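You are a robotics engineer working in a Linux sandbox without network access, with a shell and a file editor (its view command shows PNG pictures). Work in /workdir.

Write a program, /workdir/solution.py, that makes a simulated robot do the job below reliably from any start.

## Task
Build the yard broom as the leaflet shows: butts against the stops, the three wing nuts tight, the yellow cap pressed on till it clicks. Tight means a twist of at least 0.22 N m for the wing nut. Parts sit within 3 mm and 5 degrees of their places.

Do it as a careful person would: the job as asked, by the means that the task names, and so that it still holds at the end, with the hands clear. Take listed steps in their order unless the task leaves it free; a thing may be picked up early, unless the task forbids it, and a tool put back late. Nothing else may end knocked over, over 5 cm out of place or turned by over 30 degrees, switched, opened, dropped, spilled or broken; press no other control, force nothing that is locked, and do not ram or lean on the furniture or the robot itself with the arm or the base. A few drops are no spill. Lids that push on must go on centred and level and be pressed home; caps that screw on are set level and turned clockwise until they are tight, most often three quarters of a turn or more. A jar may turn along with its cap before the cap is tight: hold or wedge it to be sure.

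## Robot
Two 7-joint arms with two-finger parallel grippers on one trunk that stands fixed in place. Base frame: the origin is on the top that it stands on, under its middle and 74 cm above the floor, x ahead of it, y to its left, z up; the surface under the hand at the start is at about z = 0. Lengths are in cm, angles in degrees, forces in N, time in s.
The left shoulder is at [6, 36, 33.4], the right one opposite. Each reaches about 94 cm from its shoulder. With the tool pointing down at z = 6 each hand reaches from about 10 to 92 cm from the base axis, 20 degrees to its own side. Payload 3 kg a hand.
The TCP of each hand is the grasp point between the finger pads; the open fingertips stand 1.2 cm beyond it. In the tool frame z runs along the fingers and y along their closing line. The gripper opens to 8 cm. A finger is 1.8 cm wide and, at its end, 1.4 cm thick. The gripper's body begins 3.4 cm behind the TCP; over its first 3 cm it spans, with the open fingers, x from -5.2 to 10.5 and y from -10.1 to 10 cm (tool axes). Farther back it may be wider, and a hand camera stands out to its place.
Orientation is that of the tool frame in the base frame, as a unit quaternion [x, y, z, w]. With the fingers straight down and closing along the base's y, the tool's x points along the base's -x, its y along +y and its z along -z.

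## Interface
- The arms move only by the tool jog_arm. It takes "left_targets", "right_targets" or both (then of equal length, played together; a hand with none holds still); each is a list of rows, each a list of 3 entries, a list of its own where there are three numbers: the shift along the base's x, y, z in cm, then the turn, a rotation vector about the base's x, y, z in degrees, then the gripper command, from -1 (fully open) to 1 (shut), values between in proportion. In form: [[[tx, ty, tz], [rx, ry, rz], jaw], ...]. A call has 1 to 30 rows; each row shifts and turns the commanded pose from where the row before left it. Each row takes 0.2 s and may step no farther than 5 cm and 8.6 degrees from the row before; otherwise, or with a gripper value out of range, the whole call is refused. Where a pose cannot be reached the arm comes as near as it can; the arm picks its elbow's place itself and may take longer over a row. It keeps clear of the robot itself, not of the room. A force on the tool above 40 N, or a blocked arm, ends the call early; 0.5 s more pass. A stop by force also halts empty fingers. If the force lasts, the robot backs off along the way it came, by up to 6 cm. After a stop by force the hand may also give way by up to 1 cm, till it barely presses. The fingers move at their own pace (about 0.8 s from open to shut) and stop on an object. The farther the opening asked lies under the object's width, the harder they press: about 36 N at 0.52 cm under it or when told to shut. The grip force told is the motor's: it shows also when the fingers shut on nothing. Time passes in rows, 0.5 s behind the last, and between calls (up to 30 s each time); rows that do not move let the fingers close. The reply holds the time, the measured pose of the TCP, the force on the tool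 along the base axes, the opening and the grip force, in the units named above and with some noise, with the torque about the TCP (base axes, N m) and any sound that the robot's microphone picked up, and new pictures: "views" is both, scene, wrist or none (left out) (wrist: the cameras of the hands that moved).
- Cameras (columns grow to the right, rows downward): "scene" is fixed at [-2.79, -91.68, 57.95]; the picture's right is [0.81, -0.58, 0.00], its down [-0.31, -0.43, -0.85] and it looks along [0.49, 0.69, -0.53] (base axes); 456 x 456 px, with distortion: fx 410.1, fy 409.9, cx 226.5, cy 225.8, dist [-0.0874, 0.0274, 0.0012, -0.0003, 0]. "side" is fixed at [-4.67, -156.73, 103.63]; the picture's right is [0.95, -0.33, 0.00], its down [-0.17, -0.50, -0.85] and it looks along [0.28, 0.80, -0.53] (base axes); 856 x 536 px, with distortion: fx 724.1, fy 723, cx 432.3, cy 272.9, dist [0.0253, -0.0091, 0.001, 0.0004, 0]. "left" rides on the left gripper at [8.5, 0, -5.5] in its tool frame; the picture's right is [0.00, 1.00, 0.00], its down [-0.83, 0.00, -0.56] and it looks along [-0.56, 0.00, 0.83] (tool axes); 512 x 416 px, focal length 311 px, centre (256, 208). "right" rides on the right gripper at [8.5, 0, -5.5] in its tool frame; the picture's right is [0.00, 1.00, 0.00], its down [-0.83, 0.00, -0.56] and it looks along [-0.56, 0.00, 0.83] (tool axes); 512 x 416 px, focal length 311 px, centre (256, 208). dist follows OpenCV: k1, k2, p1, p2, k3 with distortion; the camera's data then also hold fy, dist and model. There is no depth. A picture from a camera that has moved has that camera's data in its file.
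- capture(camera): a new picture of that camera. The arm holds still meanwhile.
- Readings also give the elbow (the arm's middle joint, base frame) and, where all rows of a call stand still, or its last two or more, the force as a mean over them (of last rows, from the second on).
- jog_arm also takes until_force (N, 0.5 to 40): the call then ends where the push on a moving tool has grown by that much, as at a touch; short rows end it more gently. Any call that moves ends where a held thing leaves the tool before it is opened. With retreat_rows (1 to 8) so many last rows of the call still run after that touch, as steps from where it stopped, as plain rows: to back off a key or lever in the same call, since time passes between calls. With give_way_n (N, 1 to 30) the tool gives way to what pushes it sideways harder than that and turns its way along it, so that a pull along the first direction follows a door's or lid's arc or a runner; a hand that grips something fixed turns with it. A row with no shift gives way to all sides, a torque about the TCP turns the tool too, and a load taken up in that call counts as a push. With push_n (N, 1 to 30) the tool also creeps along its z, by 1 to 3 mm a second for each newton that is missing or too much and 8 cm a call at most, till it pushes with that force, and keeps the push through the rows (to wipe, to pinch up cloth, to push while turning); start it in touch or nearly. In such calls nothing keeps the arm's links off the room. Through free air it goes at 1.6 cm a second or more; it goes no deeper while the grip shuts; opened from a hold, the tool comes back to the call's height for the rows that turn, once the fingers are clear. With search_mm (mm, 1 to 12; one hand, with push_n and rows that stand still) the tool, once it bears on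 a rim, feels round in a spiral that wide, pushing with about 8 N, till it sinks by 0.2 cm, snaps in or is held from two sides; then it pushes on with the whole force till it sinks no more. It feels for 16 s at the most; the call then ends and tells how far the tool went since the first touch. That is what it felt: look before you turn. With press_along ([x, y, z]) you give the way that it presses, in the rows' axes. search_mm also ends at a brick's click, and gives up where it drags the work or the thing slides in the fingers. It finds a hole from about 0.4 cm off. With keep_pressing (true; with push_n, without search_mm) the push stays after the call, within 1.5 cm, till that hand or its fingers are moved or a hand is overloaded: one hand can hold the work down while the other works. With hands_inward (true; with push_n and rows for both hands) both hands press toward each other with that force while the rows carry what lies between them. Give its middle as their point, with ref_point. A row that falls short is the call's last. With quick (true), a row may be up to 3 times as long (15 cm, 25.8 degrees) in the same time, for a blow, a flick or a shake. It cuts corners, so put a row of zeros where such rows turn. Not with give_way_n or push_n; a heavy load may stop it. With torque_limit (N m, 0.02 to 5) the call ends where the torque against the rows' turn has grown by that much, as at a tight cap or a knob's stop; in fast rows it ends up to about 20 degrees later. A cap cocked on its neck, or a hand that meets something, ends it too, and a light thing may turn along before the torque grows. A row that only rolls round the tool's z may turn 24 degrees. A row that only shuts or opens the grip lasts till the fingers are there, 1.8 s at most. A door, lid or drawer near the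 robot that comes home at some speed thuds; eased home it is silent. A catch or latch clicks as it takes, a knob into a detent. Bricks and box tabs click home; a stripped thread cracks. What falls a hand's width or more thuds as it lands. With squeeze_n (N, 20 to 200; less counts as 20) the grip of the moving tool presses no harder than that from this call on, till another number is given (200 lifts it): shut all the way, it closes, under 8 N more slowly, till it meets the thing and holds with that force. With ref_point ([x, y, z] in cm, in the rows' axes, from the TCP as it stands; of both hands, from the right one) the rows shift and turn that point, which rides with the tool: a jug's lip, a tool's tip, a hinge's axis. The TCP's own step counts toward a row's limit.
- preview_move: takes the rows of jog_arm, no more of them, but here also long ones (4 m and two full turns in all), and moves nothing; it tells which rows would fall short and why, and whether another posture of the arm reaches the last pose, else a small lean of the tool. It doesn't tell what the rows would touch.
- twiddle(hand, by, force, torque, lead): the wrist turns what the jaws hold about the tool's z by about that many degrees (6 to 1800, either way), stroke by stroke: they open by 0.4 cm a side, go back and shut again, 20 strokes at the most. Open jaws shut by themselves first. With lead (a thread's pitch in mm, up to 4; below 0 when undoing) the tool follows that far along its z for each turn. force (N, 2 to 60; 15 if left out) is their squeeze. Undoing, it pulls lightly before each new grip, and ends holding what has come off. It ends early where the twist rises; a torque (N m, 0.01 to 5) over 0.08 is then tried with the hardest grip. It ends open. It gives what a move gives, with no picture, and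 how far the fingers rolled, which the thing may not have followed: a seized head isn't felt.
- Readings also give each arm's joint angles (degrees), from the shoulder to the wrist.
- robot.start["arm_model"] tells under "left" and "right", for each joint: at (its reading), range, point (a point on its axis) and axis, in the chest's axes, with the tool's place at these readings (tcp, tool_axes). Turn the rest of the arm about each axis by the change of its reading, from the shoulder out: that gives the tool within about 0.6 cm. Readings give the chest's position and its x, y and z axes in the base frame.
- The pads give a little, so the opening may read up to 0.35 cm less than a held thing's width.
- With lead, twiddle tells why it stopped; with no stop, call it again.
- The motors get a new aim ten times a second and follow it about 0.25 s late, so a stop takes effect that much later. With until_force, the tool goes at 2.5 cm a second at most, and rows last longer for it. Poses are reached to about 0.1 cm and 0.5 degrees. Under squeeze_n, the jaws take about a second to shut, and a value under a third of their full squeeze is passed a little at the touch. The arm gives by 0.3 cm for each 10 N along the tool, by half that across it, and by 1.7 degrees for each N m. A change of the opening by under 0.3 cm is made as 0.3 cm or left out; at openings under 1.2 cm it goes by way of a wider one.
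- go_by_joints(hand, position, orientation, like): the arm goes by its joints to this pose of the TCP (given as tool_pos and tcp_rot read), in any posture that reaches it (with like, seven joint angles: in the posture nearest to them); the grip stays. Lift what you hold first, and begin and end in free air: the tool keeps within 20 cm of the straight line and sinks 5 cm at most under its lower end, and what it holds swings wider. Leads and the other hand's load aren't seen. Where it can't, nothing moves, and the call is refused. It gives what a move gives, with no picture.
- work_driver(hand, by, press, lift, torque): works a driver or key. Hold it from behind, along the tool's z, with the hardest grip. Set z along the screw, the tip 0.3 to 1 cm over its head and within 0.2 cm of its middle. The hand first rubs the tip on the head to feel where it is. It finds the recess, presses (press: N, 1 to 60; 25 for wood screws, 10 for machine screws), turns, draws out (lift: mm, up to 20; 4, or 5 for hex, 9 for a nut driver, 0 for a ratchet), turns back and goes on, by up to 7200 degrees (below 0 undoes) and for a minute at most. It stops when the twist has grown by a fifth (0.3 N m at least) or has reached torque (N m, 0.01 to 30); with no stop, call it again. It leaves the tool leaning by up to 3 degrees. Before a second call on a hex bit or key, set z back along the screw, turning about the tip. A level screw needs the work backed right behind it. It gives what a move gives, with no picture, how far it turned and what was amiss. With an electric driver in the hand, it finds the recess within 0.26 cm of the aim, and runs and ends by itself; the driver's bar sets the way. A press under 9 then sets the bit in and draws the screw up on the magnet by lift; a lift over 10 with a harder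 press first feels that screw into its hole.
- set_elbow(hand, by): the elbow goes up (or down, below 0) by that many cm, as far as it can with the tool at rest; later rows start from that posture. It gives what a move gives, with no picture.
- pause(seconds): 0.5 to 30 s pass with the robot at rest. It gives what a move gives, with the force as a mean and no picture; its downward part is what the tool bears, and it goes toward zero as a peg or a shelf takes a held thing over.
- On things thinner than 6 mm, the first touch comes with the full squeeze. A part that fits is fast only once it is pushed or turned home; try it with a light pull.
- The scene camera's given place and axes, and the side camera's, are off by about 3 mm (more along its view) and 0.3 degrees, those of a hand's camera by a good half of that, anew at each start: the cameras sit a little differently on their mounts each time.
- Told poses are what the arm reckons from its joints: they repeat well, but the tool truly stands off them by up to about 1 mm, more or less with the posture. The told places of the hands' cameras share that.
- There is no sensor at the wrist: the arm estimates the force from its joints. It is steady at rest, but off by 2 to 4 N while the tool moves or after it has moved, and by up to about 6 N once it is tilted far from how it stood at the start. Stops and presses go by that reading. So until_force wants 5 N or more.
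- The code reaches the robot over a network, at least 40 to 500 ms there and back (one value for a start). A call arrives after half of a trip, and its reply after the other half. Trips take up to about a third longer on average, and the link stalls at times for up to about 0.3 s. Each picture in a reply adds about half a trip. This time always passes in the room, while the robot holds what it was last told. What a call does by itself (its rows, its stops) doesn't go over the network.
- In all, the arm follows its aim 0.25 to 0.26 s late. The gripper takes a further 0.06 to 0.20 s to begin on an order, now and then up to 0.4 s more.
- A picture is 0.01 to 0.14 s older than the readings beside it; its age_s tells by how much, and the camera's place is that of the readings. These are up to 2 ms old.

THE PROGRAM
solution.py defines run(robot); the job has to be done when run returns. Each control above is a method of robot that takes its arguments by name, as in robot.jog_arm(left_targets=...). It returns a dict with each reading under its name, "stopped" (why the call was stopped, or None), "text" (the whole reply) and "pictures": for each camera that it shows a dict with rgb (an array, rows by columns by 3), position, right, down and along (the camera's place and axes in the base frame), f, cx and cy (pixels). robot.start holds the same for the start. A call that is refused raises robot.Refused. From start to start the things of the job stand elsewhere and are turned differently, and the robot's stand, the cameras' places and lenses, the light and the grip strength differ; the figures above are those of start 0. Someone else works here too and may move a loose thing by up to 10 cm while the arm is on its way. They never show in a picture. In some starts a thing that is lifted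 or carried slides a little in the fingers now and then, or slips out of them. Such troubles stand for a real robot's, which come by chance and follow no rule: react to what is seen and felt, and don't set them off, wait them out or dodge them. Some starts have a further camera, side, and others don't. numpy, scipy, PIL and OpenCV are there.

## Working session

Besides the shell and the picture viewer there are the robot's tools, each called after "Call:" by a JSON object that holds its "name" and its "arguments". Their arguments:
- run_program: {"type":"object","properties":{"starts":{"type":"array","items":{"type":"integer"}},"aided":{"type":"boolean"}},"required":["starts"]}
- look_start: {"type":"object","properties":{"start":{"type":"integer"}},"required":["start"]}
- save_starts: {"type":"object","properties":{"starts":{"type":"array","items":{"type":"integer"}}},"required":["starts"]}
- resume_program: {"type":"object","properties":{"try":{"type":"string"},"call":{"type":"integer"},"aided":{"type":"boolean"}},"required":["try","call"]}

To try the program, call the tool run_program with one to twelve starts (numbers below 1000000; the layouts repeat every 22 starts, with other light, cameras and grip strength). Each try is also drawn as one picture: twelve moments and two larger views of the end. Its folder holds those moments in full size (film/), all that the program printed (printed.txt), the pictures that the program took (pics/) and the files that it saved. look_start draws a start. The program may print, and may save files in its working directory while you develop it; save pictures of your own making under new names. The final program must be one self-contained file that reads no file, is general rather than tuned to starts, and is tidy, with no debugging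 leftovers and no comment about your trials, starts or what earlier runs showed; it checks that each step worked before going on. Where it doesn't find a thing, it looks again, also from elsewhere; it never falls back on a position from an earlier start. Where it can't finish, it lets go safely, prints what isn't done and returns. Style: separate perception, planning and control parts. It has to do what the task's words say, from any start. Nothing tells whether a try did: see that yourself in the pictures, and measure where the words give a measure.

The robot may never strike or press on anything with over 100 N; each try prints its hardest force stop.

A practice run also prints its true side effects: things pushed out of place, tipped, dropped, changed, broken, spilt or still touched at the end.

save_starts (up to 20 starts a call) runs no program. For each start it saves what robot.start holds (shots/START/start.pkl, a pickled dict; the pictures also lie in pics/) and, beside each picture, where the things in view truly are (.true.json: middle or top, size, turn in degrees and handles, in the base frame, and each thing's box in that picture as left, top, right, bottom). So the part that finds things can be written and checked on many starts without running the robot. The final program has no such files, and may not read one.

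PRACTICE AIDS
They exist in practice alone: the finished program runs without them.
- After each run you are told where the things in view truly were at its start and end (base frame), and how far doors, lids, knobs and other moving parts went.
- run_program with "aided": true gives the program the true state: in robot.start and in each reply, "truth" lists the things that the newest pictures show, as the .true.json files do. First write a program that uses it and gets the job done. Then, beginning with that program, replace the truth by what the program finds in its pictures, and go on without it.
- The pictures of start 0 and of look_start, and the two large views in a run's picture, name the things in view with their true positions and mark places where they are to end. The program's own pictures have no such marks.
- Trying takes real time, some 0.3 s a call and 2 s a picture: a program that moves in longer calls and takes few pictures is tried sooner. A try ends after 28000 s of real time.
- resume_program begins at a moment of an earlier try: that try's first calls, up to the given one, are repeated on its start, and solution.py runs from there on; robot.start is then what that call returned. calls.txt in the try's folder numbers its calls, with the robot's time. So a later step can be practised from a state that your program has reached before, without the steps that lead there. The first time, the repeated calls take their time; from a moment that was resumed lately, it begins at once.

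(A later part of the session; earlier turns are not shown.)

```bash
cd /workdir && cat src/p70_job.py
```

```text
# ======================================================================================
# The job
# ======================================================================================

# Half turns that bring a started nut near its washer, and the twist (N m) that it is tightened with.
RUN_DOWN, TWIST = 9, 0.45
# The angle by which that twist swings the handle in the head.
TWIST_SWING = 0.3
# The pushes that are tried in turn on a part that is not yet home.
PRESSES = (22, 30, 38)


class Job(Handler):
    """The steps of the leaflet."""

    def __init__(self, robot):
        super().__init__(robot)
        self.butts_home = self.tight = self.finished = False

    def take_stock(self):
        """Find the fixtures and all the parts."""
        shop, views = self.shop, []
        left, right = (hand.tool.p[1] for hand in self.hands)
        for shift in (0, -5, 4):
            views += self.survey(survey_tour(left, right, shift))
            trays, leaflets, bundles = find_trays(views), find_leaflets(views), find_bundles(views)
            if trays and leaflets and len(bundles) > 4:
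                break
        else:
            raise Trouble("the work place is not to be recognised")
        shop.furnish(trays[0], leaflets[0], find_wall(views, trays[0].p[1] + 35),
                     np.median([pose(BUNDLE_LENGTH * EX)[1] for pose in bundles]))
        shop.parts += [Thing(WASHER, trays[0] @ Pose(rest)) for rest in WASHERS_ON_TRAY]
        for kind, count, _ in sorted(STEPS, key=lambda step: step[0] is NUT):
            for pose in itertools.islice(self.sightings(kind, views, []), count - len(shop.all(kind))):
                shop.parts.append(Thing(kind, pose))
            while len(shop.all(kind)) < count:
                shop.parts.append(Thing(kind, next(self.search(kind, trays[0].p))))
        for t in shop.parts + shop.fixtures: log('stock', t.kind.name, fp(t.pose))
        dump_shop(shop)
        shop.choose_site()

    def place_shell(self, way):
        self.transfer(way)
        shell = way.thing
        off = self.shop.site.inv() @ shell.pose
        if np.linalg.norm(off.p) > 1.0 or abs(off.yaw) > 3.0:
            raise Trouble("the shell is not where the broom is to be built")
        shell.seat = way.seat
        self.shop.set_site(shell.pose)

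    def butt_gaps(self, hand=None):
        """How far each bundle in the shell is from its stop. One that a look from right above misses counts as lost."""
        gaps = dict.fromkeys(self.shop.fitted(BUNDLE))

        def measure(point, height):
            view = self.look_down(point, height, hand)
            self.sight_broom(view)
            gaps.update({bundle: butt_gap(bundle.pose, view) for bundle, gap in gaps.items() if gap is None})
            log('SEATS', [None if o is None else round(float(o), 2) for o in gaps.values()])

        measure(np.mean([bundle.pose(2.5 * EX) for bundle in gaps], axis=0), 22)
        for bundle in gaps:
            if gaps[bundle] is None:
                measure(bundle.pose(4 * EX), 19)
                bundle.lost = gaps[bundle] is None
        if None in gaps.values():
            raise Trouble("a bundle does not lie in its groove")
        return list(gaps.values())

    def lay_bundle(self, way):
        """Drop a bundle into its groove, a little short of the stop; the fingers stay above its neighbours."""
        hand = self.take(way)
        release = way.target @ Pose((0.5, 0, 0.95), turn(-3 * EY))
        self.bring(hand, raised(hand.placing(release), 5))
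        self.check_load(hand)
        hand.move(raised(hand.placing(release), 1.5))
        hand.settle(raised(hand.placing(release), 1.5))
        hand.sink(hand.placing(release)[2], step=0.5)
        self.leave(hand, way, hand.width + 0.9)
        self.butts_home = False
        self.butt_gaps(hand)

    def leave(self, hand, way, opening):
        """Let a thing go in its seat."""
        hand.open(opening)
        way.thing.seat, way.thing.pose = way.seat, self.shop.site @ way.seat
        hand.withdraw()

    def close_gaps(self):
        """Slide the shell under the bundles till all the butts are against the stops."""
        shop, shell, hand = self.shop, self.shop.one(SHELL), None
        for _ in range(3):
            gap = max(self.butt_gaps(hand))
            if gap < 0.15:
                self.butts_home = True
                return
            picks = shop.picks(shell, shell.pose, without=[thing for thing in shop.parts if thing.seat])
            if not picks:
                break
            arm, grasp = min(picks, key=lambda pick: pick[1].cost)
            hand = self.hand(arm)
            self.seize(hand, shell, grasp)
            start = hand.tool.p
            hand.feel(-(gap + 0.3) * shell.pose.R[:, 0], 15, 0.2)
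            hand.open(grasp.opening)
            shop.set_site(shell.pose.shifted((hand.tool.p - start) * (1, 1, 0)))
            hand.withdraw()
        raise Trouble("the butts do not come up to the stops")

    def thread(self, way):
        """Put the bar, the handle or the cover on its studs."""
        shop, thing, seat, hand = self.shop, way.thing, way.seat, self.hand(way.arm)
        studs = {BAR.name: STUDS[:2], HANDLE.name: STUDS[2:], COVER.name: STUDS}[thing.kind.name]
        rise = STUD_TOP - lowest(moved(seat, balls(thing.kind.solids)))
        holes = seat.inv()(studs + (STUD_TOP - rise) * EZ)
        hand.opening = 8.0
        self.bring(hand, raised(way.arm.stance(way.target @ way.grasp.tool), rise + 4))
        self.sight_broom(hand.look())
        self.take(way)

        def over(height):
            return hand.placing((shop.site @ seat).shifted(height * EZ))

        self.bring(hand, over(rise + 2.0))
        self.check_load(hand)
        for _ in range(4):
            hand.move(over(rise + 0.5))
            self.check_load(hand)
            hand.settle(over(rise + 0.35), 0.045, hand.held(holes))
            if not hand.sink(over(rise - 1.0)[2], step=0.15) and self.check_load(hand) < 1.5:
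                break
            hand.move(raised(hand.stance, 2.0))
        else:
            raise Trouble(f"the {thing.kind.name} does not go on its studs")
        hand.sink(over(0)[2], step=0.2)
        log('seated', (shop.site.inv() @ thing.pose).p)
        self.leave(hand, way, hand.width + 1.0)
        if not self.refit(thing, hand.look()) or not lies_at(thing.kind, thing.pose, shop.site @ seat):
            thing.seat, thing.lost = None, True
            raise Trouble(f"the {thing.kind.name} does not sit on its studs")
        log('off', fp((shop.site @ seat).inv() @ thing.pose))
        thing.pose = shop.site @ seat

    def sight_stud(self, hand, seat, yaw):
        """Where a stud stands, as this hand sees it from straight above, and that view. Its washer marks it best."""
        shop = self.shop
        stances = [backed(np.r_[shop.site(seat.p)[:2], STUD_TOP, yaw + spin, 0, 0], 6.0, -6.3)
                   for spin in (0, -45, 45, -90, -135, -180)]
        self.bring_to_any(hand, sorted(stances, key=lambda stance: bool(hand.load and shop.over_fan(stance[:3]))))
        view = hand.look()
        self.sight_broom(view)
        ringed = all(np.linalg.norm(free.p - seat.p) > 1.0 for free in shop.free_seats(WASHER))
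        point = shop.site(seat.p) if ringed else np.r_[shop.site(seat.p)[:2], STUD_TOP]
        fit = fit_from_above(ring_shape if ringed else stud_shape, point, view)
        log('stud', fit.pose.p - point, round(fit.share, 2), round(fit.ends, 2))
        return (fit.pose.p if fit.share > 0.55 else point)[:2], view

    def start_on_stud(self, way, yaw):
        """Take a washer or a nut, and slip it over the end of its stud."""
        hand, underside = self.take(way), way.thing.kind.solids[0].low[2]
        for attempt in range(4):
            spot, _ = self.sight_stud(hand, way.seat, yaw)

            def over(height):
                axes = turn(wrap(yaw - hand.stance[3]) * EZ) @ rests_level(0)(hand.load.pose).R
                return hand.placing(Pose((*spot, STUD_TOP - underside + height), axes))

            hand.move(raised(over(1.0), 2.0), over(1.0))
            self.check_load(hand)
            hand.settle(over(0.3), 0.04, [hand.held.p])
            hand.sink(over(-0.9)[2], 7.0, 0.1)
            if hand.tool.p[2] > over(-0.5)[2]:
                hand.jog([hand.row()] * 2, push_n=5, **({"search_mm": 3} if attempt else {}))
            log('depth', hand.tool.p[2] - over(0)[2])
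            if hand.tool.p[2] < over(-0.5)[2]:
                return hand
            hand.move(raised(hand.stance, 1.5))
        raise Trouble(f"the {way.thing.kind.name} does not go on its stud")

    def fit_washer(self, way):
        hand, washer = self.start_on_stud(way, way.arm.stance(way.target @ way.grasp.tool)[3]), way.thing
        self.leave(hand, way, way.grasp.opening)
        fit = fit_from_above(ring_shape, washer.pose.p, hand.look())
        log('ring', fit.pose.p - washer.pose.p, fit.share)
        if fit.share < 0.45 or np.linalg.norm(fit.pose.p - washer.pose.p) > 0.6:
            washer.lost = True
            raise Trouble("the washer does not lie on its stud")

    def grip_nut(self, hand, nut, stance):
        """Shut the fingers on the boss of a nut that is on its stud."""
        hand.move(stance)
        hand.settle(stance, 0.08)
        hand.shut()
        if not hand.grips(2 * BOSS_RADIUS):
            nut.lost = hand.width < 2 * BOSS_RADIUS
            raise Trouble("the fingers missed the wing nut on its stud")

    def come_to_nut(self, hand, nut):
        """Look how a nut stands on its stud, and take it with room for a stroke; tell the stance for that."""
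        middle, hand.opening = hand.arm.mid_yaw(nut.pose.p), WING_CLEARANCE
        spot, view = self.sight_stud(hand, nut.seat, middle + 45)
        yaw = middle + 60 + wrap(wing_yaw((*spot, nut.seat.p[2]), view) - middle - 60, 180)
        stance = np.r_[spot, nut.seat.p[2] + NUT_GRIP, yaw, 0, 0]
        self.travel(hand, raised(stance, LIFT + 1), [stance])
        self.grip_nut(hand, nut, stance)
        return stance

    def swing_back(self, hand, nut, stance):
        """Let the nut go, and take it again half a turn back."""
        hand.opening, hand.load = WING_CLEARANCE, None
        hand.jog([hand.row()] + [hand.row(spin=22.5 * EZ)] * 8)
        self.grip_nut(hand, nut, np.r_[stance[:3], hand.stance[3], 0, 0])

    def fit_nut(self, way):
        hand, nut = self.start_on_stud(way, way.arm.mid_yaw(way.target.p) + 90), way.thing
        nut.seat = way.seat
        log('nut starts at', nut.pose.p[2])
        self.run_down(hand, nut, np.r_[nut.pose.p[:2], nut.seat.p[2] + NUT_GRIP])

    def resume_nut(self, nut):
        hand = self.hand((self.shop.turners(nut.seat) or self.shop.team()[1:])[0])
        self.run_down(hand, nut, self.come_to_nut(hand, nut))

    def run_down(self, hand, nut, stance):
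        """Run the nut in the fingers down till just over its washer. Tight before the others are down, it would tip the cover."""
        while not nut.home:
            resists = hand.stroke(15, **({"torque_limit": 0.35} if nut.half_turns else {"push_n": 5}))
            nut.home, nut.half_turns = resists and nut.half_turns > 0 or nut.half_turns >= RUN_DOWN, nut.half_turns + 1
            if not nut.home:
                self.swing_back(hand, nut, stance)
        hand.open(WING_CLEARANCE)
        nut.pose = self.shop.site @ nut.seat
        hand.withdraw()

    def hold_broom(self, kind):
        """Take hold of the broom by its cover, its handle or its grip; tell the hand."""
        arm, grasp = self.shop.steadying(kind)
        self.seize(self.hand(arm), self.shop.one(kind), grasp)
        if kind is COVER:
            self.shop.set_site(rests_level(0)(self.shop.one(COVER).pose))
        self.together = True
        return self.hand(arm)

    def slide_back(self, way):
        """Slide the broom along the table to where it was to be built."""
        shop, hand = self.shop, self.hand(way.arm)
        self.seize(hand, way.thing, way.grasp)
        held = hand.tool.inv() @ rests_level(0)(way.thing.pose)
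        goal = hand.arm.stance(shop.planned @ held.inv())
        hand.jog(hand.rows([goal], 1.0, 2.5)[:30], until_force=20)
        shop.set_site(rests_level(0)(hand.tool @ held))
        if hand.stopped:
            shop.planned = shop.site
        hand.open(way.grasp.opening)
        hand.withdraw()

    def follow_holder(self, hand):
        """The hand that holds the head gives way to the pushes of this one, and the broom goes with it."""
        holder = self.other(hand)
        before = holder.tool.p
        holder.read(max(hand.reply, holder.reply, key=lambda reply: reply["clock"]))
        self.shop.set_site(self.shop.site.shifted((holder.tool.p - before) * (1, 1, 0)))

    def straighten(self, aim=0.0):
        """The handle has play in its channel: swing it to this angle with the head. Tell whether it is near that.

        The arms give, the more so once the handle is clamped, so what one push has not brought about is added to the next.
        """
        shop, off, swing_by = self.shop, 0.0, 0.0
        for attempt in range(6):
            view = self.look_down(shop.site(9 * EX), 34)
            self.sight_broom(view)
            before, off = off, handle_swing(shop.site, view) - aim
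            log('ASKEW', off + aim)
            shop.swing_handle(off + aim)
            if abs(off) < 0.35 or attempt == 5:
                return abs(off) < 0.5
            swing_by = 0.9 * off + (swing_by - before + off) * (before * off > 0)
            self.hold_broom(COVER)
            hand = self.hold_broom(GRIP if shop.fitted(GRIP) else HANDLE)
            lever = (hand.tool.p - shop.site(STUDS[2])) * (1, 1, 0)
            hand.push(np.cross(EZ, lever) * -np.radians(swing_by), 15, 0.15)
            hand.jog([hand.row()] * 2)
            self.free_hands()

    def turn_tight(self, hand, nut):
        """Turn a nut till it resists; tell how far the hand turned for that."""
        stance = self.come_to_nut(hand, nut)
        for strokes in range(2 * RUN_DOWN):
            if hand.stroke(7, torque_limit=TWIST):
                break
            self.swing_back(hand, nut, stance)
        else:
            raise Trouble("a wing nut does not grow tight")
        log('tight after', strokes, stance[3] - hand.stance[3], hand.moment, hand.width, fp(self.shop.site))
        turned = stance[3] - hand.stance[3] + 180 * strokes
        hand.open(WING_CLEARANCE)
        hand.withdraw()
        return turned

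    def tighten(self):
        """Go round the nuts till none gives. The fingers of the other hand stand either side of the handle, lest the broom turn.

        The fingers slip round a tight nut by some 35 degrees, till they meet its wings.
        """
        shop = self.shop
        self.straighten(-TWIST_SWING)
        arm, grasp = shop.straddling()
        self.reach_for(self.hand(arm), shop.one(HANDLE), grasp)
        hand, self.together = self.other(self.hand(arm)), True
        nuts = sorted(shop.fitted(NUT), key=lambda nut: -nut.seat.p[0])
        for lap in range(5):
            if max([self.turn_tight(hand, nut) for nut in nuts]) < 70 and lap:
                self.tight = True
                return self.free_hands()
        raise Trouble("the wing nuts do not stay tight")

    def sight_spigot(self, views):
        """Correct the handle's pose from views of its end; tell whether they show it."""
        handle = self.shop.one(HANDLE)
        fit = fit_spigot(handle.pose, views)
        log('spigot', fp(handle.pose @ Pose(HANDLE_LENGTH * EX)), '->', fp(fit.pose @ Pose(HANDLE_LENGTH * EX)), round(fit.share, 2), round(fit.ends, 2), 'in head', fp(self.shop.site.inv() @ fit.pose))
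        if fit.share > 0.47:
            self.shop.correct(handle, fit.pose)
        return fit.share > 0.47

    def before_spigot(self, hand, distance, height=0.0, aside=0.0):
        """The stance that holds the load in line with the handle, its mouth this far from the handle's end."""
        handle = self.shop.one(HANDLE).pose
        axes = tool_pose((0, 0, 0), handle.yaw).R @ hand.held.R
        axes = swing(axes[:, 0], handle.R[:, 0]) @ axes
        return hand.placing(Pose(handle((HANDLE_LENGTH + distance, aside, 0)) + height * EZ, axes))

    def line_up(self, hand, height):
        """Look at the handle's end from two sides, and bring the mouth of the load just before it."""
        self.follow_holder(hand)
        hand.move(self.before_spigot(hand, 1.2, 4.0))
        for distance, rise in ((0.0, 4.0), (-0.8, 5.5), (1.0, 5.5)):
            views = []
            for aside in (-2.0, 2.0):
                hand.move(self.before_spigot(hand, distance, rise, aside))
                views.append(hand.look())
            if self.sight_spigot(views):
                break
        else:
            raise Trouble("the end of the handle does not show")
        self.check_load(hand)
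        hand.move(self.before_spigot(hand, 1.0, 3.5))
        hand.settle(self.before_spigot(hand, 0.7, 0.6), 0.06, [hand.held.p])
        hand.sink(self.before_spigot(hand, 0.7, height)[2], step=0.15)

    def start_on_handle(self, hand):
        """Slip the mouth of the load over the handle's end. Where it butts, twist it, or try higher and lower."""
        handle = self.shop.one(HANDLE)
        for height in (0, 0.13, -0.13, 0.26, -0.26, 0, 0.4, -0.4):
            self.line_up(hand, height)
            inward, hand.clicked = -handle.pose.R[:, 0], False
            hand.feel((1.2 - self.depth(hand)) * inward, 8.0, 0.1)
            log('started', height, self.depth(hand), handle.pose.inv()(hand.load.pose.p), hand.force)
            if self.depth(hand) < 0.9:
                hand.jog([hand.row(spin=angle * inward) for angle in (4, -4, -4, 4) * 2], push_n=7, press_along=inward.tolist())
                log('twisted', self.depth(hand), handle.pose.inv()(hand.load.pose.p), hand.force); hand.look()
            if self.depth(hand) > 0.9:
                return
            hand.move(hand.stance + np.r_[-2.0 * inward, 0, 0, 0])
        raise Trouble(f"the {hand.load.kind.name} does not go on the handle")

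    def depth(self, hand):
        """How far the mouth of the load has gone past the handle's end."""
        self.follow_holder(hand)
        return HANDLE_LENGTH - self.shop.one(HANDLE).pose.inv()(hand.load.pose.p)[0]

    def push_on(self, way):
        """Push the grip or the cap onto the handle while the other hand holds the head."""
        thing, hand = way.thing, self.take(way)
        self.bring(hand, self.before_spigot(hand, 1.2, 4.0))
        self.together = True
        self.hold_broom(COVER)
        self.start_on_handle(hand)
        inward, length = -self.shop.one(HANDLE).pose.R[:, 0], HANDLE_LENGTH - along_handle(thing.kind)
        left = length - self.depth(hand)
        thing.seat = way.seat
        goal = hand.tool.p + left * inward
        hand.feel((left + 0.2) * inward, 10, 0.45)
        if thing.kind is GRIP:
            hand.push(((goal - hand.tool.p) @ inward + 1.0) * inward, 20, 0.15)
        log('pushed', (goal - hand.tool.p) @ inward, hand.force, hand.reply.get('heard'))
        hand.open(way.grasp.opening)
        hand.withdraw()
        self.press_home(hand, thing)

    def way_to_go(self, hand, thing):
        """How far the grip or the cap is from home."""
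        handle, home = self.shop.one(HANDLE), along_handle(thing.kind)
        self.follow_holder(hand)
        if thing.kind is GRIP:
            view = self.look_down(handle.pose(28 * EX), 22, hand)
            self.sight_spigot([view])
            mouth = (home + grip_gap(handle.pose, view)) * EX
        else:
            fit = fit_cap(handle.pose, self.look_down(handle.pose(31 * EX), 20, hand))
            log('on handle', fp(fit.pose), round(fit.share, 2), round(fit.ends, 2))
            mouth = handle.pose.inv()(fit.pose.p) if fit.share > 0.4 else (HANDLE_LENGTH + 1) * EX
        log('to go', thing.kind.name, mouth - home * EX)
        if not self.shop.seat_on_handle(thing.kind, handle.pose @ Pose(mouth)):
            thing.seat, thing.lost = None, True
            raise Trouble(f"the {thing.kind.name} is not on the handle")
        self.shop.correct(thing, handle.pose @ Pose(mouth))
        return mouth[0] - home

    def press_home(self, hand, thing):
        """Press the grip till it is seen to be home, the cap till it clicks; ever harder, the other hand holding the head."""
        if not self.together:
            self.hold_broom(COVER)
        for force in (*PRESSES, None):
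            left = self.way_to_go(hand, thing)
            if thing.kind is CAP and not (force or hand.clicked) and left < 0.5:
                print("The cap is pressed home as hard as can be, but no click was heard.")
                hand.clicked = True
            thing.home = left < 0.25 if thing.kind is GRIP else hand.clicked
            if thing.home:
                return self.free_hands()
            if force:
                (self.press_grip if thing.kind is GRIP else self.press_cap)(hand, thing, left, force)
        raise Trouble(f"the {thing.kind.name} does not go home")

    def press_grip(self, hand, grip, left, force):
        self.seize(hand, grip, grip_grasps(grip.pose)[0])
        hand.push(-(left + force / 15) * grip.pose.R[:, 0], force, 0.45)
        hand.open(hand.width + 1.5)
        hand.withdraw()

    def press_cap(self, hand, cap, left, force):
        """The cap would slide in the fingers, so the shut fingers push on its loop. Both arms give under the push."""
        hand.opening, inward = 0.0, -cap.pose.R[:, 0] * (1, 1, 0)
        start = hand.arm.stance(tool_pose((*cap.pose((CAP_LENGTH + 1.5) * EX)[:2], FINGERTIP + 0.6), cap.pose.yaw))
        self.travel(hand, raised(start, LIFT + 1), [start])
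        hand.settle(raised(start, LIFT), 0.1)
        if hand.sink(start[2], 8.0, 0.5):
            raise Trouble("the fingers met something behind the cap")
        hand.push((left + 0.7 + force / 14) * inward, force, 0.1)
        log('pressed', force, hand.tool.p - start[:3], hand.force, hand.reply.get('heard'))
        hand.move(start)
        hand.withdraw()

    def finish(self):
        if not self.straighten():
            print("The handle stays a little out of line with the head.")
        self.finished = True

    def advance(self):
        """Do the next thing that the job calls for."""
        shop = self.shop
        if not shop.site:
            return self.take_stock()
        if not shop.loose(BUNDLE) and not self.butts_home:
            return self.close_gaps()
        way = shop.way_back(1.5 if self.tight and shop.loose(GRIP) else 6.0)
        if way:
            return self.slide_back(way)
        for thing in self.started():
            return self.resume_nut(thing) if thing.kind is NUT else self.press_home(self.hand(shop.team()[0]), thing)
        if not shop.loose(NUT) and not self.tight:
            return self.tighten()
        if not shop.loose(CAP):
            return self.finish()
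        way = shop.next_move()
        log('NEXT', way.thing.kind.name, way.arm.side, 'IN' if way.seat else 'aside' if way.grasp.opening else 'DRAG', way.arm.stance(way.thing.pose @ way.grasp.tool), way.arm.stance(way.target @ way.grasp.tool), fp(way.target))
        fit = {SHELL.name: self.place_shell, BUNDLE.name: self.lay_bundle, WASHER.name: self.fit_washer,
               NUT.name: self.fit_nut, GRIP.name: self.push_on, CAP.name: self.push_on}.get(way.thing.kind.name, self.thread)
        return fit(way) if way.seat else self.transfer(way)

    def recover(self, thorough):
        """Whatever went wrong may have jolted the bundles, so they are checked anew while they show."""
        super().recover(thorough)
        shop = self.shop
        if not shop.fitted(BAR) and shop.site and not shop.in_the_way(moved(shop.site, balls(HEAD_ROOM.solids)), 0.0):
            self.butts_home = False

    def started(self):
        """The parts that are on the broom but have yet to be brought home."""
        return [thing for kind in (NUT, GRIP, CAP) for thing in self.shop.fitted(kind) if not thing.home]

    def progress(self):
        return sum(bool(thing.seat) + thing.home for thing in self.shop.parts) + bool(self.shop.site) + self.butts_home + self.tight

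    def undone(self):
        """What remains to be done, in words."""
        counts = [(count - len(self.shop.fitted(kind)), kind.name) for kind, count, _ in STEPS]
        return ([f"{count} {name} to fit" for count, name in counts if count]
                + [f"a {thing.kind.name} to bring home" for thing in self.started()]
                + ["butts to bring to the stops"] * (not self.butts_home) + ["wing nuts to tighten"] * (not self.tight)
                + ["handle to set straight"] * (not self.finished))

    def work(self, until=lambda: False):
        """Go on till the job is done, setting things right after each trouble. Give up where nothing comes of that."""
        best, steps, troubles, troubled = 0, 0, 0, False
        while self.undone() and not until():
            try:
                if troubled:
                    self.recover(troubles == 4)
                troubled = False
                self.advance()
            except (Trouble, self.robot.Refused) as trouble:
                log('TROUBLE', trouble); traceback.print_exc(file=_log)
                troubled, troubles = True, troubles + 1
                if troubles >= MOST_TROUBLES:
                    raise Trouble(str(trouble))
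            steps += 1
            if self.progress() > best:
                best, steps, troubles = self.progress(), 0, 0
                self.shop.refused.clear()
                checkpoint(self)
            elif steps > MOST_MOVES / 2:
                raise Trouble("moving things about leads nowhere")


def run(robot):
    job = Job(robot)
    try:
        job.work()
    except Trouble as trouble:
        print(f"Stopped: {trouble}.")
    job.stand_down()
    print(f"Not done: {', '.join(job.undone())}." if job.undone() else "The broom is built.")
```

```bash
cd /workdir && cat src/p50_control.py src/p60_handle.py
```

```text
# ======================================================================================
# Control
# ======================================================================================

class Hand:
    """One arm with its gripper and its camera. It keeps the last readings and knows its load."""

    def __init__(self, robot, arm):
        self.robot, self.arm, self.side = robot, arm, arm.side
        self.camera = Camera()
        self.bias = np.zeros(3)
        self.opening = 8.0
        self.load = self.held = self.seen = self.grasp = self.source = self.missed = None
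        self.clicked = False
        self.read(robot.start)

    def read(self, reply):
        mine = {key[len(self.side) + 1:]: value for key, value in reply.items() if key.startswith(self.side)}
        self.tool = Pose(mine["tool_pos"] + self.bias, Rotation.from_quat(mine["tcp_rot"]).as_matrix())
        self.width, self.force, self.moment = mine["width"], np.array(mine["wrist_force"]), np.array(mine["moment"])
        self.stopped, self.reply = reply["stopped"], reply
        self.clicked |= any(sound in str(reply.get("heard")) for sound in ("click", "snap"))
        if self.load:
            self.load.pose = self.tool @ self.held

    @property
    def stance(self):
        return self.arm.stance(self.tool)

    def path(self, stances, step=4.5, angle=8.0):
        """The stances, a row apart, that lead from where the tool is through these."""
        path = [self.stance]
        for stance in stances:
            path.extend(between(path[-1], stance, step, angle))
        return path[1:]

    def rows(self, stances, step=4.9, angle=8.5):
        poses = [stance_pose(stance) for stance in [self.stance, *self.path(stances, step, angle)]]
        return [self.row(b.p - a.p, turn_vector(b.R @ a.R.T)) for a, b in zip(poses, poses[1:])]

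    def row(self, shift=(0, 0, 0), spin=(0, 0, 0)):
        return [[float(x) for x in shift], [float(x) for x in spin], float(np.clip(1 - self.opening / 4, -1, 1))]

    def jog(self, rows, **options):
        self.read(self.robot.jog_arm(**{self.side + "_targets": rows}, **options))
        if self.load and "left the tool" in str(self.stopped):
            raise Trouble(f"the {self.load.kind.name} slipped out of the fingers")

    def reaches(self, stances):
        """Ask the robot whether the arm gets through these stances."""
        reply = self.robot.preview_move(**{self.side + "_targets": self.rows(stances, 40.0, 40.0)[:30]})
        return not reply.get(self.side + " hand would fall short")

    def square(self):
        """The elbow drifts sideways as the arm moves about; bring it back while the tool stays."""
        joints, elbow = self.reply[self.side + "_joint angles"], self.reply[self.side + "_elbow"]
        if abs(joints[2]) > (3 if elbow[1] > self.arm.wall - 19 else 22) and self.tool.p[2] > 7.0:
            with contextlib.suppress(self.robot.Refused):
                self.read(self.robot.go_by_joints(
                    hand=self.side, position=self.reply[self.side + "_tool_pos"],
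                    orientation=self.reply[self.side + "_tcp_rot"],
                    like=[float(angle) for angle in self.arm.squared(self.stance, joints)]))

    def move(self, *stances, step=4.5):
        """Go a short way through free air."""
        self.jog(self.rows(stances, step)[:30])
        if self.stopped or np.linalg.norm(stances[-1][:3] - self.tool.p) > 1.0:
            self.missed = None if self.stopped else stances[-1]
            raise Trouble(f"the {self.side} arm was held up: {self.stopped or 'out of reach'}")

    def follow(self, route, step):
        """Go a long way; beside a wall in short legs, so that the elbow cannot drift into it."""
        path, size = self.path(route, step), 3 if self.arm.cramped else 26
        for first in range(0, len(path), size):
            self.square()
            self.move(*path[first:first + size], step=4.9)
        self.square()

    def settle(self, stance, within=0.12, points=((0, 0, 0),)):
        """Bring these points of the tool right over their places at a stance.

        The joints stick in small steps, so the tool is lifted a little and comes down anew till it is there.
        """
        goal = stance_pose(stance)
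        for attempt in range(16):
            if np.linalg.norm((goal(points) - self.tool(points)) * (1, 1, 0.3), axis=1).max() < within + 0.003 * attempt:
                return
            self.jog([self.row(goal.p - self.tool.p + 0.8 * EZ, turn_vector(goal.R @ self.tool.R.T)), self.row()]
                     + [self.row(-drop * EZ) for drop in (0.4, 0.25, 0.15)])

    def push(self, shift, force, step):
        """Shift the tool slowly, and at last more slowly, till it pushes with this force; tell whether it came to that."""
        length = np.linalg.norm(shift)
        slow = min(length, 0.6)
        counts = (int(np.clip(np.ceil((length - slow) / step), 0, 24)), int(np.clip(np.ceil(slow / min(step, 0.15)), 1, 6)))
        self.jog([self.row(unit(shift) * part / count) for part, count in zip((length - slow, slow), counts)
                  for _ in range(count)], until_force=force)
        return bool(self.stopped)

    def feel(self, shift, force=6.0, step=0.3):
        """Shift the tool till something is met; tell whether it was. The force reading wavers, so a touch must repeat."""
        goal, met = self.tool.p + shift, np.inf
        for _ in range(4):
            left = (goal - self.tool.p) @ unit(shift)
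            if not self.push(left * unit(shift), force, step if met == np.inf else 0.15):
                return False
            left = (goal - self.tool.p) @ unit(shift)
            if left < 0.15 or met - left < 0.15:
                break
            met = left
        return True

    def sink(self, height, force=6.0, step=0.3):
        return self.feel((height - self.tool.p[2]) * EZ, force, step)

    def stroke(self, step, **options):
        """Turn the upright tool clockwise about itself, as far as the wrist goes with ease; tell whether it was stopped."""
        angle = min(self.arm.mid_yaw(self.tool.p) - 90 - self.stance[3], -step)
        count = min(int(np.ceil(-angle / step - 0.1)), 30)
        self.jog([self.row(spin=angle / count * EZ)] * count, **options)
        return bool(self.stopped)

    def open(self, opening):
        self.opening, self.load = opening, None
        self.jog([self.row()])

    def shut(self):
        self.opening = 0.0
        self.jog([self.row()])

    def hold(self, thing, held):
        self.load, self.held = thing, held
        thing.pose = self.tool @ held

    def placing(self, pose):
        """The stance that puts the load at this pose."""
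        return self.arm.stance(pose @ self.held.inv())

    def grips(self, width):
        return -0.55 < self.width - width < 0.35

    def withdraw(self):
        """Straight up from among the things, then back along the tool as far as the arm goes."""
        up = raised(self.stance, LIFT)
        self.jog(self.rows([up, backed(up, HOVER - LIFT)], 2.5))
        if self.stopped:
            raise Trouble(f"the {self.side} arm was held up: {self.stopped}")

    def picture(self):
        self.jog([self.row()], views="wrist")
        return self.reply["pictures"][self.side]

    def look(self):
        """Take a picture, and from now on count the tool's place as that picture does."""
        view = View(self.picture(), self.camera, self.width)
        self.bias += view.tool.p - self.tool.p
        self.read(self.reply)
        return view


class Handler:
    """Finds, takes, carries and sets down things with both hands, and checks each of these."""

    def __init__(self, robot):
        start = robot.start
        arms = [Arm(side, start["arm_model"][side], start["chest position"]) for side in ("left", "right")]
        self.robot, self.hands, self.shop = robot, [Hand(robot, arm) for arm in arms], Workshop(arms)
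        self.together = False

    def hand(self, arm):
        return self.hands[self.shop.arms.index(arm)]

    def other(self, hand):
        return self.hands[1 - self.hands.index(hand)]

    def travel(self, hand, goal, then=()):
        """Bring a hand to a stance by a clear route, from which it can also go on through those of then."""
        load = moved(hand.held, balls(hand.load.kind.solids)) if hand.load else None
        other = self.other(hand)
        routes = self.shop.routes(hand.arm, hand.stance, goal, hand.opening, load, self.shop.obstacles(hand.load),
                                  other.arm.barrier(other.stance))
        for route in itertools.islice(routes, 8):
            if hand.reaches([*route, *then]):
                hand.follow(route, 3.5 if hand.load else 4.8)
                return
        self.shop.refused.append((hand.arm, [goal, *then][-1]))
        raise NoWay(f"the {hand.side} hand has no clear way")

    def park(self, hand):
        if np.linalg.norm(hand.tool.p - hand.arm.parking[:3]) > 2.0:
            self.travel(hand, hand.arm.parking)

    def bring(self, hand, goal, then=()):
        """Travel, with the other hand out of the way unless the two work together."""
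        if not self.together:
            self.park(self.other(hand))
        self.travel(hand, goal, then)

    def bring_to_any(self, hand, goals):
        for goal in goals:
            with contextlib.suppress(NoWay):
                return self.bring(hand, goal)
        raise NoWay(f"the {hand.side} hand has no clear way")

    def survey(self, tour):
        """Pictures of the table from high up, as near these places as the arms get, with the cameras calibrated."""
        pictures = {hand: [] for hand in self.hands}
        for side, x, y, pitch, roll in tour:
            hand = self.hands[side]
            with contextlib.suppress(Trouble):
                hand.follow([np.array([x, y, 36, 0, pitch, roll], float)], 4.8)
            if pitch < -20:
                pictures[hand].append(hand.picture())
        for hand in self.hands:
            calibrate(hand.camera, pictures[hand], hand.width)
        return [View(picture, hand.camera, hand.width) for hand in self.hands for picture in pictures[hand]]

    def look_down(self, point, height, hand=None):
        """A view from as nearly over a point, and at this height, as can be had: by this hand, or else by either."""
        for z, shift in itertools.product(sorted({height, 22, 28}, key=lambda z: abs(z - height)), (0, -5, 5, -9)):
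            eye = np.array([point[0] + shift, point[1], z])
            for each in [hand] if hand else sorted(self.hands, key=lambda h: abs(np.linalg.norm(eye - h.arm.shoulder) - 48)):
                each.opening = 8.0
                with contextlib.suppress(NoWay):
                    self.bring_to_any(each, self.shop.viewpoints(each.arm, eye, each.stance)[:3])
                    return each.look()
        raise NoWay("no hand can look there")

    def sightings(self, kind, views, examined, near=None):
        """The poses at which these views show things of a kind that are not yet accounted for.

        Washers and nuts show only as specks from afar, so each new speck gets a close look, the nearest first.
        """
        shop = self.shop
        if kind not in SMALL_PARTS:
            yield from (pose for pose in kind.find(views) if shop.is_new(kind, pose))
            return
        spots = find_specks(views, shop.vacant) + find_blots(views, shop.one(COVER).pose) + self.strays(views)
        for spot in spots if near is None else sorted(spots, key=lambda spot: np.linalg.norm(spot - near)):
            if shop.is_new(kind, Pose(spot)) and all(np.linalg.norm((spot - other)[:2]) > 2.0 for other, _ in examined):
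                with contextlib.suppress(NoWay):
                    view = self.look_down(spot, 17)
                    if np.isclose(spot[2], FAN_TOP):
                        fits = [Fit(Spot(p), 1.0, 1.0) for p in self.strays([view]) if np.linalg.norm(p - spot) < 1.5]
                    else:
                        fits = [kind.find(spot, floor, [view]) for floor in shop.floors(spot)]
                    log('speck', spot, [(fp(fit.pose), round(fit.share, 2)) for fit in fits])
                    fits = [fit for fit in fits if shop.is_new(kind, fit.pose)]
                    examined.append((spot, fits))
                    yield from good(fits, 0.6 if kind is WASHER else 0.5)[:1]

    def strays(self, views):
        return find_strays(views, self.shop.site) if self.shop.fitted(BAR) else []

    def search(self, kind, near):
        """What might be a thing that is looked for: over a place, round about that, and then all over the table.

        At last, a small part may be the speck that is most like one and where the fingers have not yet been.
        """
        about = [near + 12 * level(yaw) for yaw in (90, 270, 0, 180)]
        far = sorted(self.shop.lookouts(), key=lambda spot: np.linalg.norm(spot - near[:2]))
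        views, examined = [], []
        for point, height in [(near, 24)] * (kind in SMALL_PARTS) + [(point, 36) for point in [near, *about, *far]]:
            with contextlib.suppress(NoWay):
                views.append(self.look_down(point, height))
                yield from self.sightings(kind, views[-3:], examined, near)
        fits = [fit._replace(share=fit.share - np.linalg.norm(spot - near) / 100) for spot, fits in examined for fit in fits]
        for spot in (pose(middle_of(kind)) for pose in good(fits, 0.2)):
            if self.shop.vacant(spot[None]) and not self.shop.failures_at(spot):
                yield Spot(spot)
        raise Trouble(f"a {kind.name} is not to be found")

    def gauge(self, thing):
        """Measure, from two sides, the height and the tilt of a thing that lies on top of others; tell whether it is there."""
        aside = 6 * (thing.pose.R[:, 0] + thing.pose.R[:, 1])
        with contextlib.suppress(NoWay):
            views = [self.look_down(thing.middle + side * aside, 28) for side in (1, -1)]
            fit = fit_fallen(thing.kind.shape, thing.pose, views, middle_of(thing.kind))
            log('gauged', fp(thing.pose), '->', fp(fit.pose), round(fit.share, 2))
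            if fit.share < 0.35:
                return False
            thing.pose = fit.pose
        return True

    def find_again(self, thing):
        """Find a thing that is lost. It may lie on top of others, or have fallen into a seat."""
        shop, kind = self.shop, thing.kind
        before = thing.pose = kind.rest(thing.pose)
        thing.seat, thing.lost = None, True
        try:
            for pose in self.search(kind, thing.middle):
                log('found', kind.name, fp(pose))
                reversed_ = kind is GRIP and pose.R[:, 0] @ before.R[:, 0] < 0 and not is_upright(pose, 0)
                thing.pose = half_turned(pose, GRIP_LENGTH) if reversed_ else pose
                on_top = (kind not in (*SMALL_PARTS, CAP) and not is_upright(pose, 0)
                          and (lowest(thing.body) > 0.3 or not is_level(pose) or shop.obstacles(thing).near(thing.body, -0.2)))
                if (not on_top or self.gauge(thing)) and shop.is_new(kind, thing.pose):
                    break
                thing.pose = before
        except Trouble:
            thing.pose = before
            raise
        thing.roll *= np.linalg.norm(thing.pose.p - before.p) < 3.0
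        thing.seat, thing.lost = shop.seat_at(kind, thing.pose), False
        if thing.seat:
            thing.pose = shop.site @ thing.seat
        else:
            thing.home, thing.half_turns = False, 0

    def refit(self, thing, view):
        """Correct a thing's pose from a close view; tell whether it is still there."""
        fit = fit_again(thing.kind, thing.pose, self.shop.floors(thing.middle), view)
        log('refit', thing.kind.name, fp(thing.pose), '->', fp(fit.pose), round(fit.share, 2), round(fit.ends, 2))
        there = fit.share > (0.35 if thing.kind is COVER and thing.seat or thing.kind is NUT else 0.45)
        if there:
            thing.pose = fit.pose
        return there

    def top_view(self, hand, thing):
        """A view of a thing from where the hand is or, if that is too slanting to measure by, from above."""
        if unit((hand.tool @ CAMERA_MOUNT).p - thing.middle)[2] < 0.6 and not is_upright(thing.pose, 0):
            with contextlib.suppress(NoWay):
                return self.look_down(thing.middle, 17, hand)
        return hand.look()

    def confirm(self, thing, view):
        if not self.refit(thing, view):
            thing.lost = True
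            raise Trouble(f"the {thing.kind.name} is not where it was")

    def reach_for(self, hand, thing, grasp):
        """Look at a thing from close by, and bring the fingers down to their place on it."""
        hand.opening, before = grasp.opening, thing.pose
        goal = hand.arm.stance(thing.pose @ grasp.tool)
        self.bring(hand, backed(goal, HOVER, grasp.peek), [backed(goal, HOVER), goal])
        if grasp.opening and not grasp.blind:
            view = self.top_view(hand, thing) if abs(goal[4]) > 15 else hand.look()
            self.confirm(thing, view)
            if thing.kind is HANDLE and grasp.peek:
                thing.pose, thing.roll = on_its_hole(thing.pose, view)
                log('ROLL', thing.roll)
                if abs(thing.roll) > MOST_ROLL:
                    thing.lost = True
                    raise Trouble("the hole of the handle does not face up")
        body = moved(thing.pose @ grasp.tool, gripper_balls(round(grasp.opening, 1)))
        if thing.pose.R[:, 2] @ before.R[:, 2] < 0.97 or not thing.seat and self.shop.obstacles(thing).near(body, -0.1):
            raise Trouble(f"the {thing.kind.name} does not lie as it did")
        hand.opening, goal = grasp.opening, hand.arm.stance(thing.pose @ grasp.tool)
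        along = stance_axes(goal)[:, 2]
        if abs(goal[4] - hand.stance[4]) > 5 or abs(goal[3] - hand.stance[3]) > 10:
            self.travel(hand, backed(goal, HOVER), [goal])
        hand.move(backed(goal, HOVER), backed(goal, LIFT))
        hand.settle(backed(goal, LIFT), 0.06 if thing.kind in SMALL_PARTS else 0.12)
        unsure = grasp.blind or not grasp.opening
        depth = hand.tool.p[2] - goal[2] + grasp.touch * (1.0 if unsure else 0.4)
        met = hand.feel(along * depth / -along[2], 8.0, 0.15 if unsure else 0.5)
        if met and hand.tool.p[2] > goal[2] + (1.0 if unsure else 0.3):
            self.fail_at(hand, thing, f"the fingers met something over the {thing.kind.name}")

    def fail_at(self, hand, thing, message):
        """Give up this way of getting at a thing, and have the thing looked for anew."""
        self.shop.refused.append((hand.arm, hand.stance))
        thing.lost = not thing.seat
        raise Trouble(message)

    def seize(self, hand, thing, grasp):
        self.reach_for(hand, thing, grasp)
        hand.shut()
        log('width', hand.width, 'expected', grasp.width)
        hand.grasp = grasp._replace(width=max(hand.width, 0.68)) if grasp.blind else grasp
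        if not hand.grips(hand.grasp.width):
            self.fail_at(hand, thing, f"the fingers missed the {thing.kind.name}")

    def take(self, way):
        thing, hand, grasp = way.thing, self.hand(way.arm), way.grasp
        self.seize(hand, thing, grasp)
        hand.source = thing.pose
        off = (hand.tool.inv() @ thing.pose @ grasp.tool).p
        hand.hold(thing, grasp.tool.inv().shifted(off * (1, 0, 1)) @ Pose(R=turn(thing.roll * bool(grasp.peek) * EX)))
        hand.seen = hand.held
        if thing.kind is BUNDLE and grasp.peek or thing.kind in (GRIP, CAP) and way.seat:
            hand.seen = self.see_load(hand)
        hand.withdraw()
        return hand

    def see_load(self, hand):
        """How the load sits in the fingers, by the hand's camera."""
        kind = hand.load.kind
        slack = (0.5, 0.05, 0.15, {HANDLE.name: 8, COVER.name: 2}.get(kind.name, 0.3), 1.0 if kind is BUNDLE else 3.0, 0.5)
        view = hand.look()
        fit = max((fit_pose(kind.shape, hand.load.pose.shifted(shift * hand.tool.R[:, 0]), [view], slack,
                            (9, 6, 4, 3, 2, 1.5), hand.tool) for shift in (0, 0.25, -0.25, 0.5, -0.5, 0.8, -0.8)),
                  key=lambda fit: fit.share + 0.3 * fit.ends - 0.25 * np.linalg.norm((hand.tool @ hand.seen).p - fit.pose.p))
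        held = hand.tool.inv() @ fit.pose
        change = held @ hand.held.inv()
        log('in hand', kind.name, change.p, turn_vector(change.R), round(fit.share, 2), round(fit.ends, 2))
        if fit.share < 0.3 or not hand.grips(hand.grasp.width):
            raise Trouble(f"the {kind.name} is not in the fingers as it was taken")
        return held

    def check_load(self, hand):
        """Allow for what the load has slid in the fingers; tell by how much it has turned.

        One picture does not tell which way a small part has slid, so that has to be put back and taken anew.
        """
        seen = self.see_load(hand)
        change = seen @ hand.seen.inv()
        turned = np.linalg.norm(turn_vector(change.R))
        if hand.load.kind not in SMALL_PARTS:
            hand.seen = seen
            hand.hold(hand.load, change @ hand.held)
        elif np.linalg.norm(seen.p - hand.seen.p) > 0.25 or turned > 6.0:
            raise Trouble(f"the {hand.load.kind.name} has slid in the fingers")
        return turned

    def set_down(self, hand, target, resting):
        """Let the load go at a target, and see whether it has come to rest as foreseen."""
        thing, goal = hand.load, hand.arm.stance(target @ hand.grasp.tool)
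        self.bring(hand, backed(raised(goal, LIFT), HOVER - LIFT), [goal])
        hand.move(raised(goal, LIFT), raised(goal, 1.5), step=2.5)
        hand.sink(goal[2])
        hand.open(hand.grasp.opening)
        thing.pose = resting
        hand.move(backed(hand.stance, LIFT), backed(hand.stance, HOVER), step=2.5)
        if hand.grasp.blind or not self.refit(thing, self.top_view(hand, thing)):
            self.find_again(thing)

    def drag(self, way):
        """Pull a thing along under the shut fingers, and see where it has got to."""
        thing, hand, shift = way.thing, self.hand(way.arm), way.target.p - way.thing.pose.p
        self.reach_for(hand, thing, way.grasp)
        self.shop.refused.append((hand.arm, hand.stance))
        thing.pose, thing.lost, thing.roll = way.target, True, 0.0
        hand.jog([hand.row()] * 3 + [hand.row(shift / 18)] * 18, push_n=6)
        hand.withdraw()
        self.find_again(thing)

    def transfer(self, way):
        if way.grasp.opening:
            self.set_down(self.take(way), way.target, way.thing.kind.rest(way.target))
        else:
            self.drag(way)

    def free_hands(self):
        """Put back what the hands hold, unless it is in its seat, and draw them off."""
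        self.together = False
        for hand in self.hands:
            hand.jog([hand.row()])
            if hand.load and (hand.load.seat or not hand.grips(hand.grasp.width)):
                hand.load.lost, hand.load = not hand.load.seat, None
            if not hand.load and hand.opening < hand.width + 0.3:
                hand.open(min(hand.width + 1.2, 8.0))
            if hand.tool.p[2] < 12:
                hand.withdraw()
        for hand in self.hands:
            if hand.load:
                self.set_down(hand, hand.source, hand.source)

    def find_broom(self):
        """Look for the broom's head round where it was."""
        head = self.shop.head()
        view = self.look_down(head.middle, 36)
        poses = [head.pose @ Pose.flat(0, 0, 0, yaw) for yaw in range(-21, 22, 3)]
        head.pose, = search_pose(head.kind.shape, poses, [view], level_shifts(10.5, 0.3), 2.5)
        self.sight_broom(view)

    def sight_broom(self, view):
        head = self.shop.head()
        self.confirm(head, view)
        self.shop.set_site(rests_level(0)(head.pose))

    def check_table(self):
        """See whether the larger loose parts lie where they are thought to."""
        for thing in self.shop.parts:
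            if not (thing.seat or thing.lost or thing.kind in SMALL_PARTS):
                with contextlib.suppress(NoWay):
                    thing.lost = not self.refit(thing, self.look_down(thing.middle, 28))

    def recover(self, thorough):
        """Free the hands and find what was lost. Parts that are fast in the broom are found with it."""
        for hand in self.hands:
            if hand.missed is not None:
                self.shop.refused += [(hand.arm, hand.missed + (0, 0, 0, yaw, 0, 0)) for yaw in range(-60, 61, 20)]
            hand.missed = None
        self.free_hands()
        if thorough:
            self.check_table()
        fast = [t for t in self.shop.parts if t.lost and t.seat and t.kind not in (BUNDLE, *SMALL_PARTS)]
        if fast and self.shop.fitted(BUNDLE):
            self.find_broom()
            for thing in fast:
                thing.lost = False
        lost = [thing for thing in self.shop.parts if thing.lost]
        for thing in lost:
            thing.seat = None
        for thing in lost:
            self.find_again(thing)

    def stand_down(self):
        """Leave nothing in the hands, and take them out of the way. What cannot be put back is lowered where it is."""
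        with contextlib.suppress(Trouble, self.robot.Refused):
            self.free_hands()
        for hand in self.hands:
            with contextlib.suppress(Trouble, self.robot.Refused):
                if hand.load:
                    hand.sink(hand.tool.p[2] - lowest(hand.load.body))
                    hand.open(hand.grasp.opening)
                    hand.withdraw()
                if hand.arm.parking is not None:
                    self.park(hand)
```

```bash
cd /workdir && grep -n "def way_back" -A 28 src/p40_plan.py; grep -n "log(\|traceback\|dump_shop\|checkpoint\|until\b" src/p[0-4]*.py | cut -c1-170; cat dev/nonut.py; awk 'length>130' dev/prog.py | grep -v "log(" | wc -l
```

```text
584:    def way_back(self, slack):
585-        """A slide by the cover's knob to where the broom was to be built, if it is this far off and that place is free."""
586-        ends, cover, fixed = np.outer((-30, 35), EX), self.one(COVER), Obstacles(self.fixtures)
587-        if (not cover.seat or np.linalg.norm(self.site(ends) - self.planned(ends), axis=1).max() < slack
588-                or self.in_the_way(moved(self.planned, balls(HEAD_ROOM.solids + FAN_ROOM.solids + LANE_ROOM.solids)), 0.0)):
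589-            return None
590-        target = self.planned @ cover.seat
591-        picks = self.picks(cover, cover.pose, without=[thing for thing in self.parts if thing.seat])
592-        ways = [Transfer(cover, arm, grasp, target) for arm, grasp in picks
593-                if self.allows(arm, target @ grasp.tool, grasp.opening, fixed)]
594-        return min(ways, key=lambda way: way.grasp.cost, default=None)
595-
596-    def swing_handle(self, angle):
597-        """The handle, with all that is on it, has been seen at this angle to the head."""
598-        swung = Pose.flat(*STUDS[2], angle) @ Pose(-STUDS[2])
599-        for thing in self.fitted(HANDLE) + self.fitted(GRIP) + self.fitted(CAP):
600-            self.correct(thing, self.site @ swung @ thing.kind.seats[0])
601-
602-    def seat_at(self, kind, pose):
603-        """The free seat, if any, into which a thing at this pose has fallen when its turn had come."""
604-        earlier = STEPS[:[step[0] for step in STEPS].index(kind)]
605-        if kind is SHELL or any(self.loose(step[0]) for step in earlier):
606-            return None
607-        if kind in (GRIP, CAP):
608-            return self.seat_on_handle(kind, pose)
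609-        return next((seat for seat in self.free_seats(kind) if lies_at(kind, pose, self.site @ seat)), None)
610-
611-    def seat_on_handle(self, kind, pose):
612-        """The seat of a grip or cap that is seen at this pose, if it has been started on the handle."""
src/p20_view.py:83:                "warm": lambda: 90 * np.log((red + 20) / (blue + 20)),
src/p20_view.py:92:            red, green, blue = np.moveaxis(np.log(cv2.GaussianBlur(self.rgb, (0, 0), 0.8) + 6), -1, 0)
src/p30_find.py:210:    shades = np.log(view.sample(view.cue("light"), view.project(handle(points))) + 6)
src/p30_find.py:224:        shades = np.log(view.sample(view.cue("light"), pixels) + 6)[:, view.shows(pixels).all(0)]
src/p30_find.py:273:    shade = cv2.GaussianBlur(np.log(view.cue("light") + 15), (0, 0), 1.0)
src/p40_plan.py:754:            log('   ', way.thing.kind.name, way.arm.side, 'IN' if way.seat else way.thing.middle[:2])
src/p40_plan.py:763:                log('site', fp(site), round(cost, 1), round(workable[-1][0], 1))
src/p40_plan.py:765:                log('site', fp(site), round(cost, 1), trouble)
_run = run
MOST_TROUBLES = 6
def _fit_nut(self, way):
    nut = way.thing
    self.shop.fixtures.append(Thing(Kind("spare", NUT.solids), nut.pose))
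    nut.seat, nut.home = way.seat, True
    nut.pose = self.shop.site @ nut.seat
    log('SKIPPED NUT')
def _turn_tight(self, hand, nut):
    if not getattr(self, 'peeked', 0) > 2:
        self.peeked = getattr(self, 'peeked', 0) + 1
        middle, hand.opening = hand.arm.mid_yaw(nut.pose.p), WING_CLEARANCE
        spot, view = self.sight_stud(hand, nut.seat, middle + 45)
        stance = np.r_[spot, nut.seat.p[2] + NUT_GRIP, middle + 60, 0, 0]
        self.travel(hand, raised(stance, LIFT + 1), [stance, stance - (0, 0, 0, 150, 0, 0)])
    return 0
Job.fit_nut, Job.turn_tight = _fit_nut, _turn_tight
def run(robot):
    job, t0 = Job(Spy(robot)), time.time()
    guarded(job, until=lambda: time.time() - t0 > 60 * 50)
    try: job.stand_down()
    except Exception: traceback.print_exc(file=_log); print('STAND DOWN FAILED')
    if job.undone(): print(job.undone())
    log('END', job.undone(), 'cpu', round(time.process_time()), 'wall min', round((time.time() - t0) / 60))
7
```

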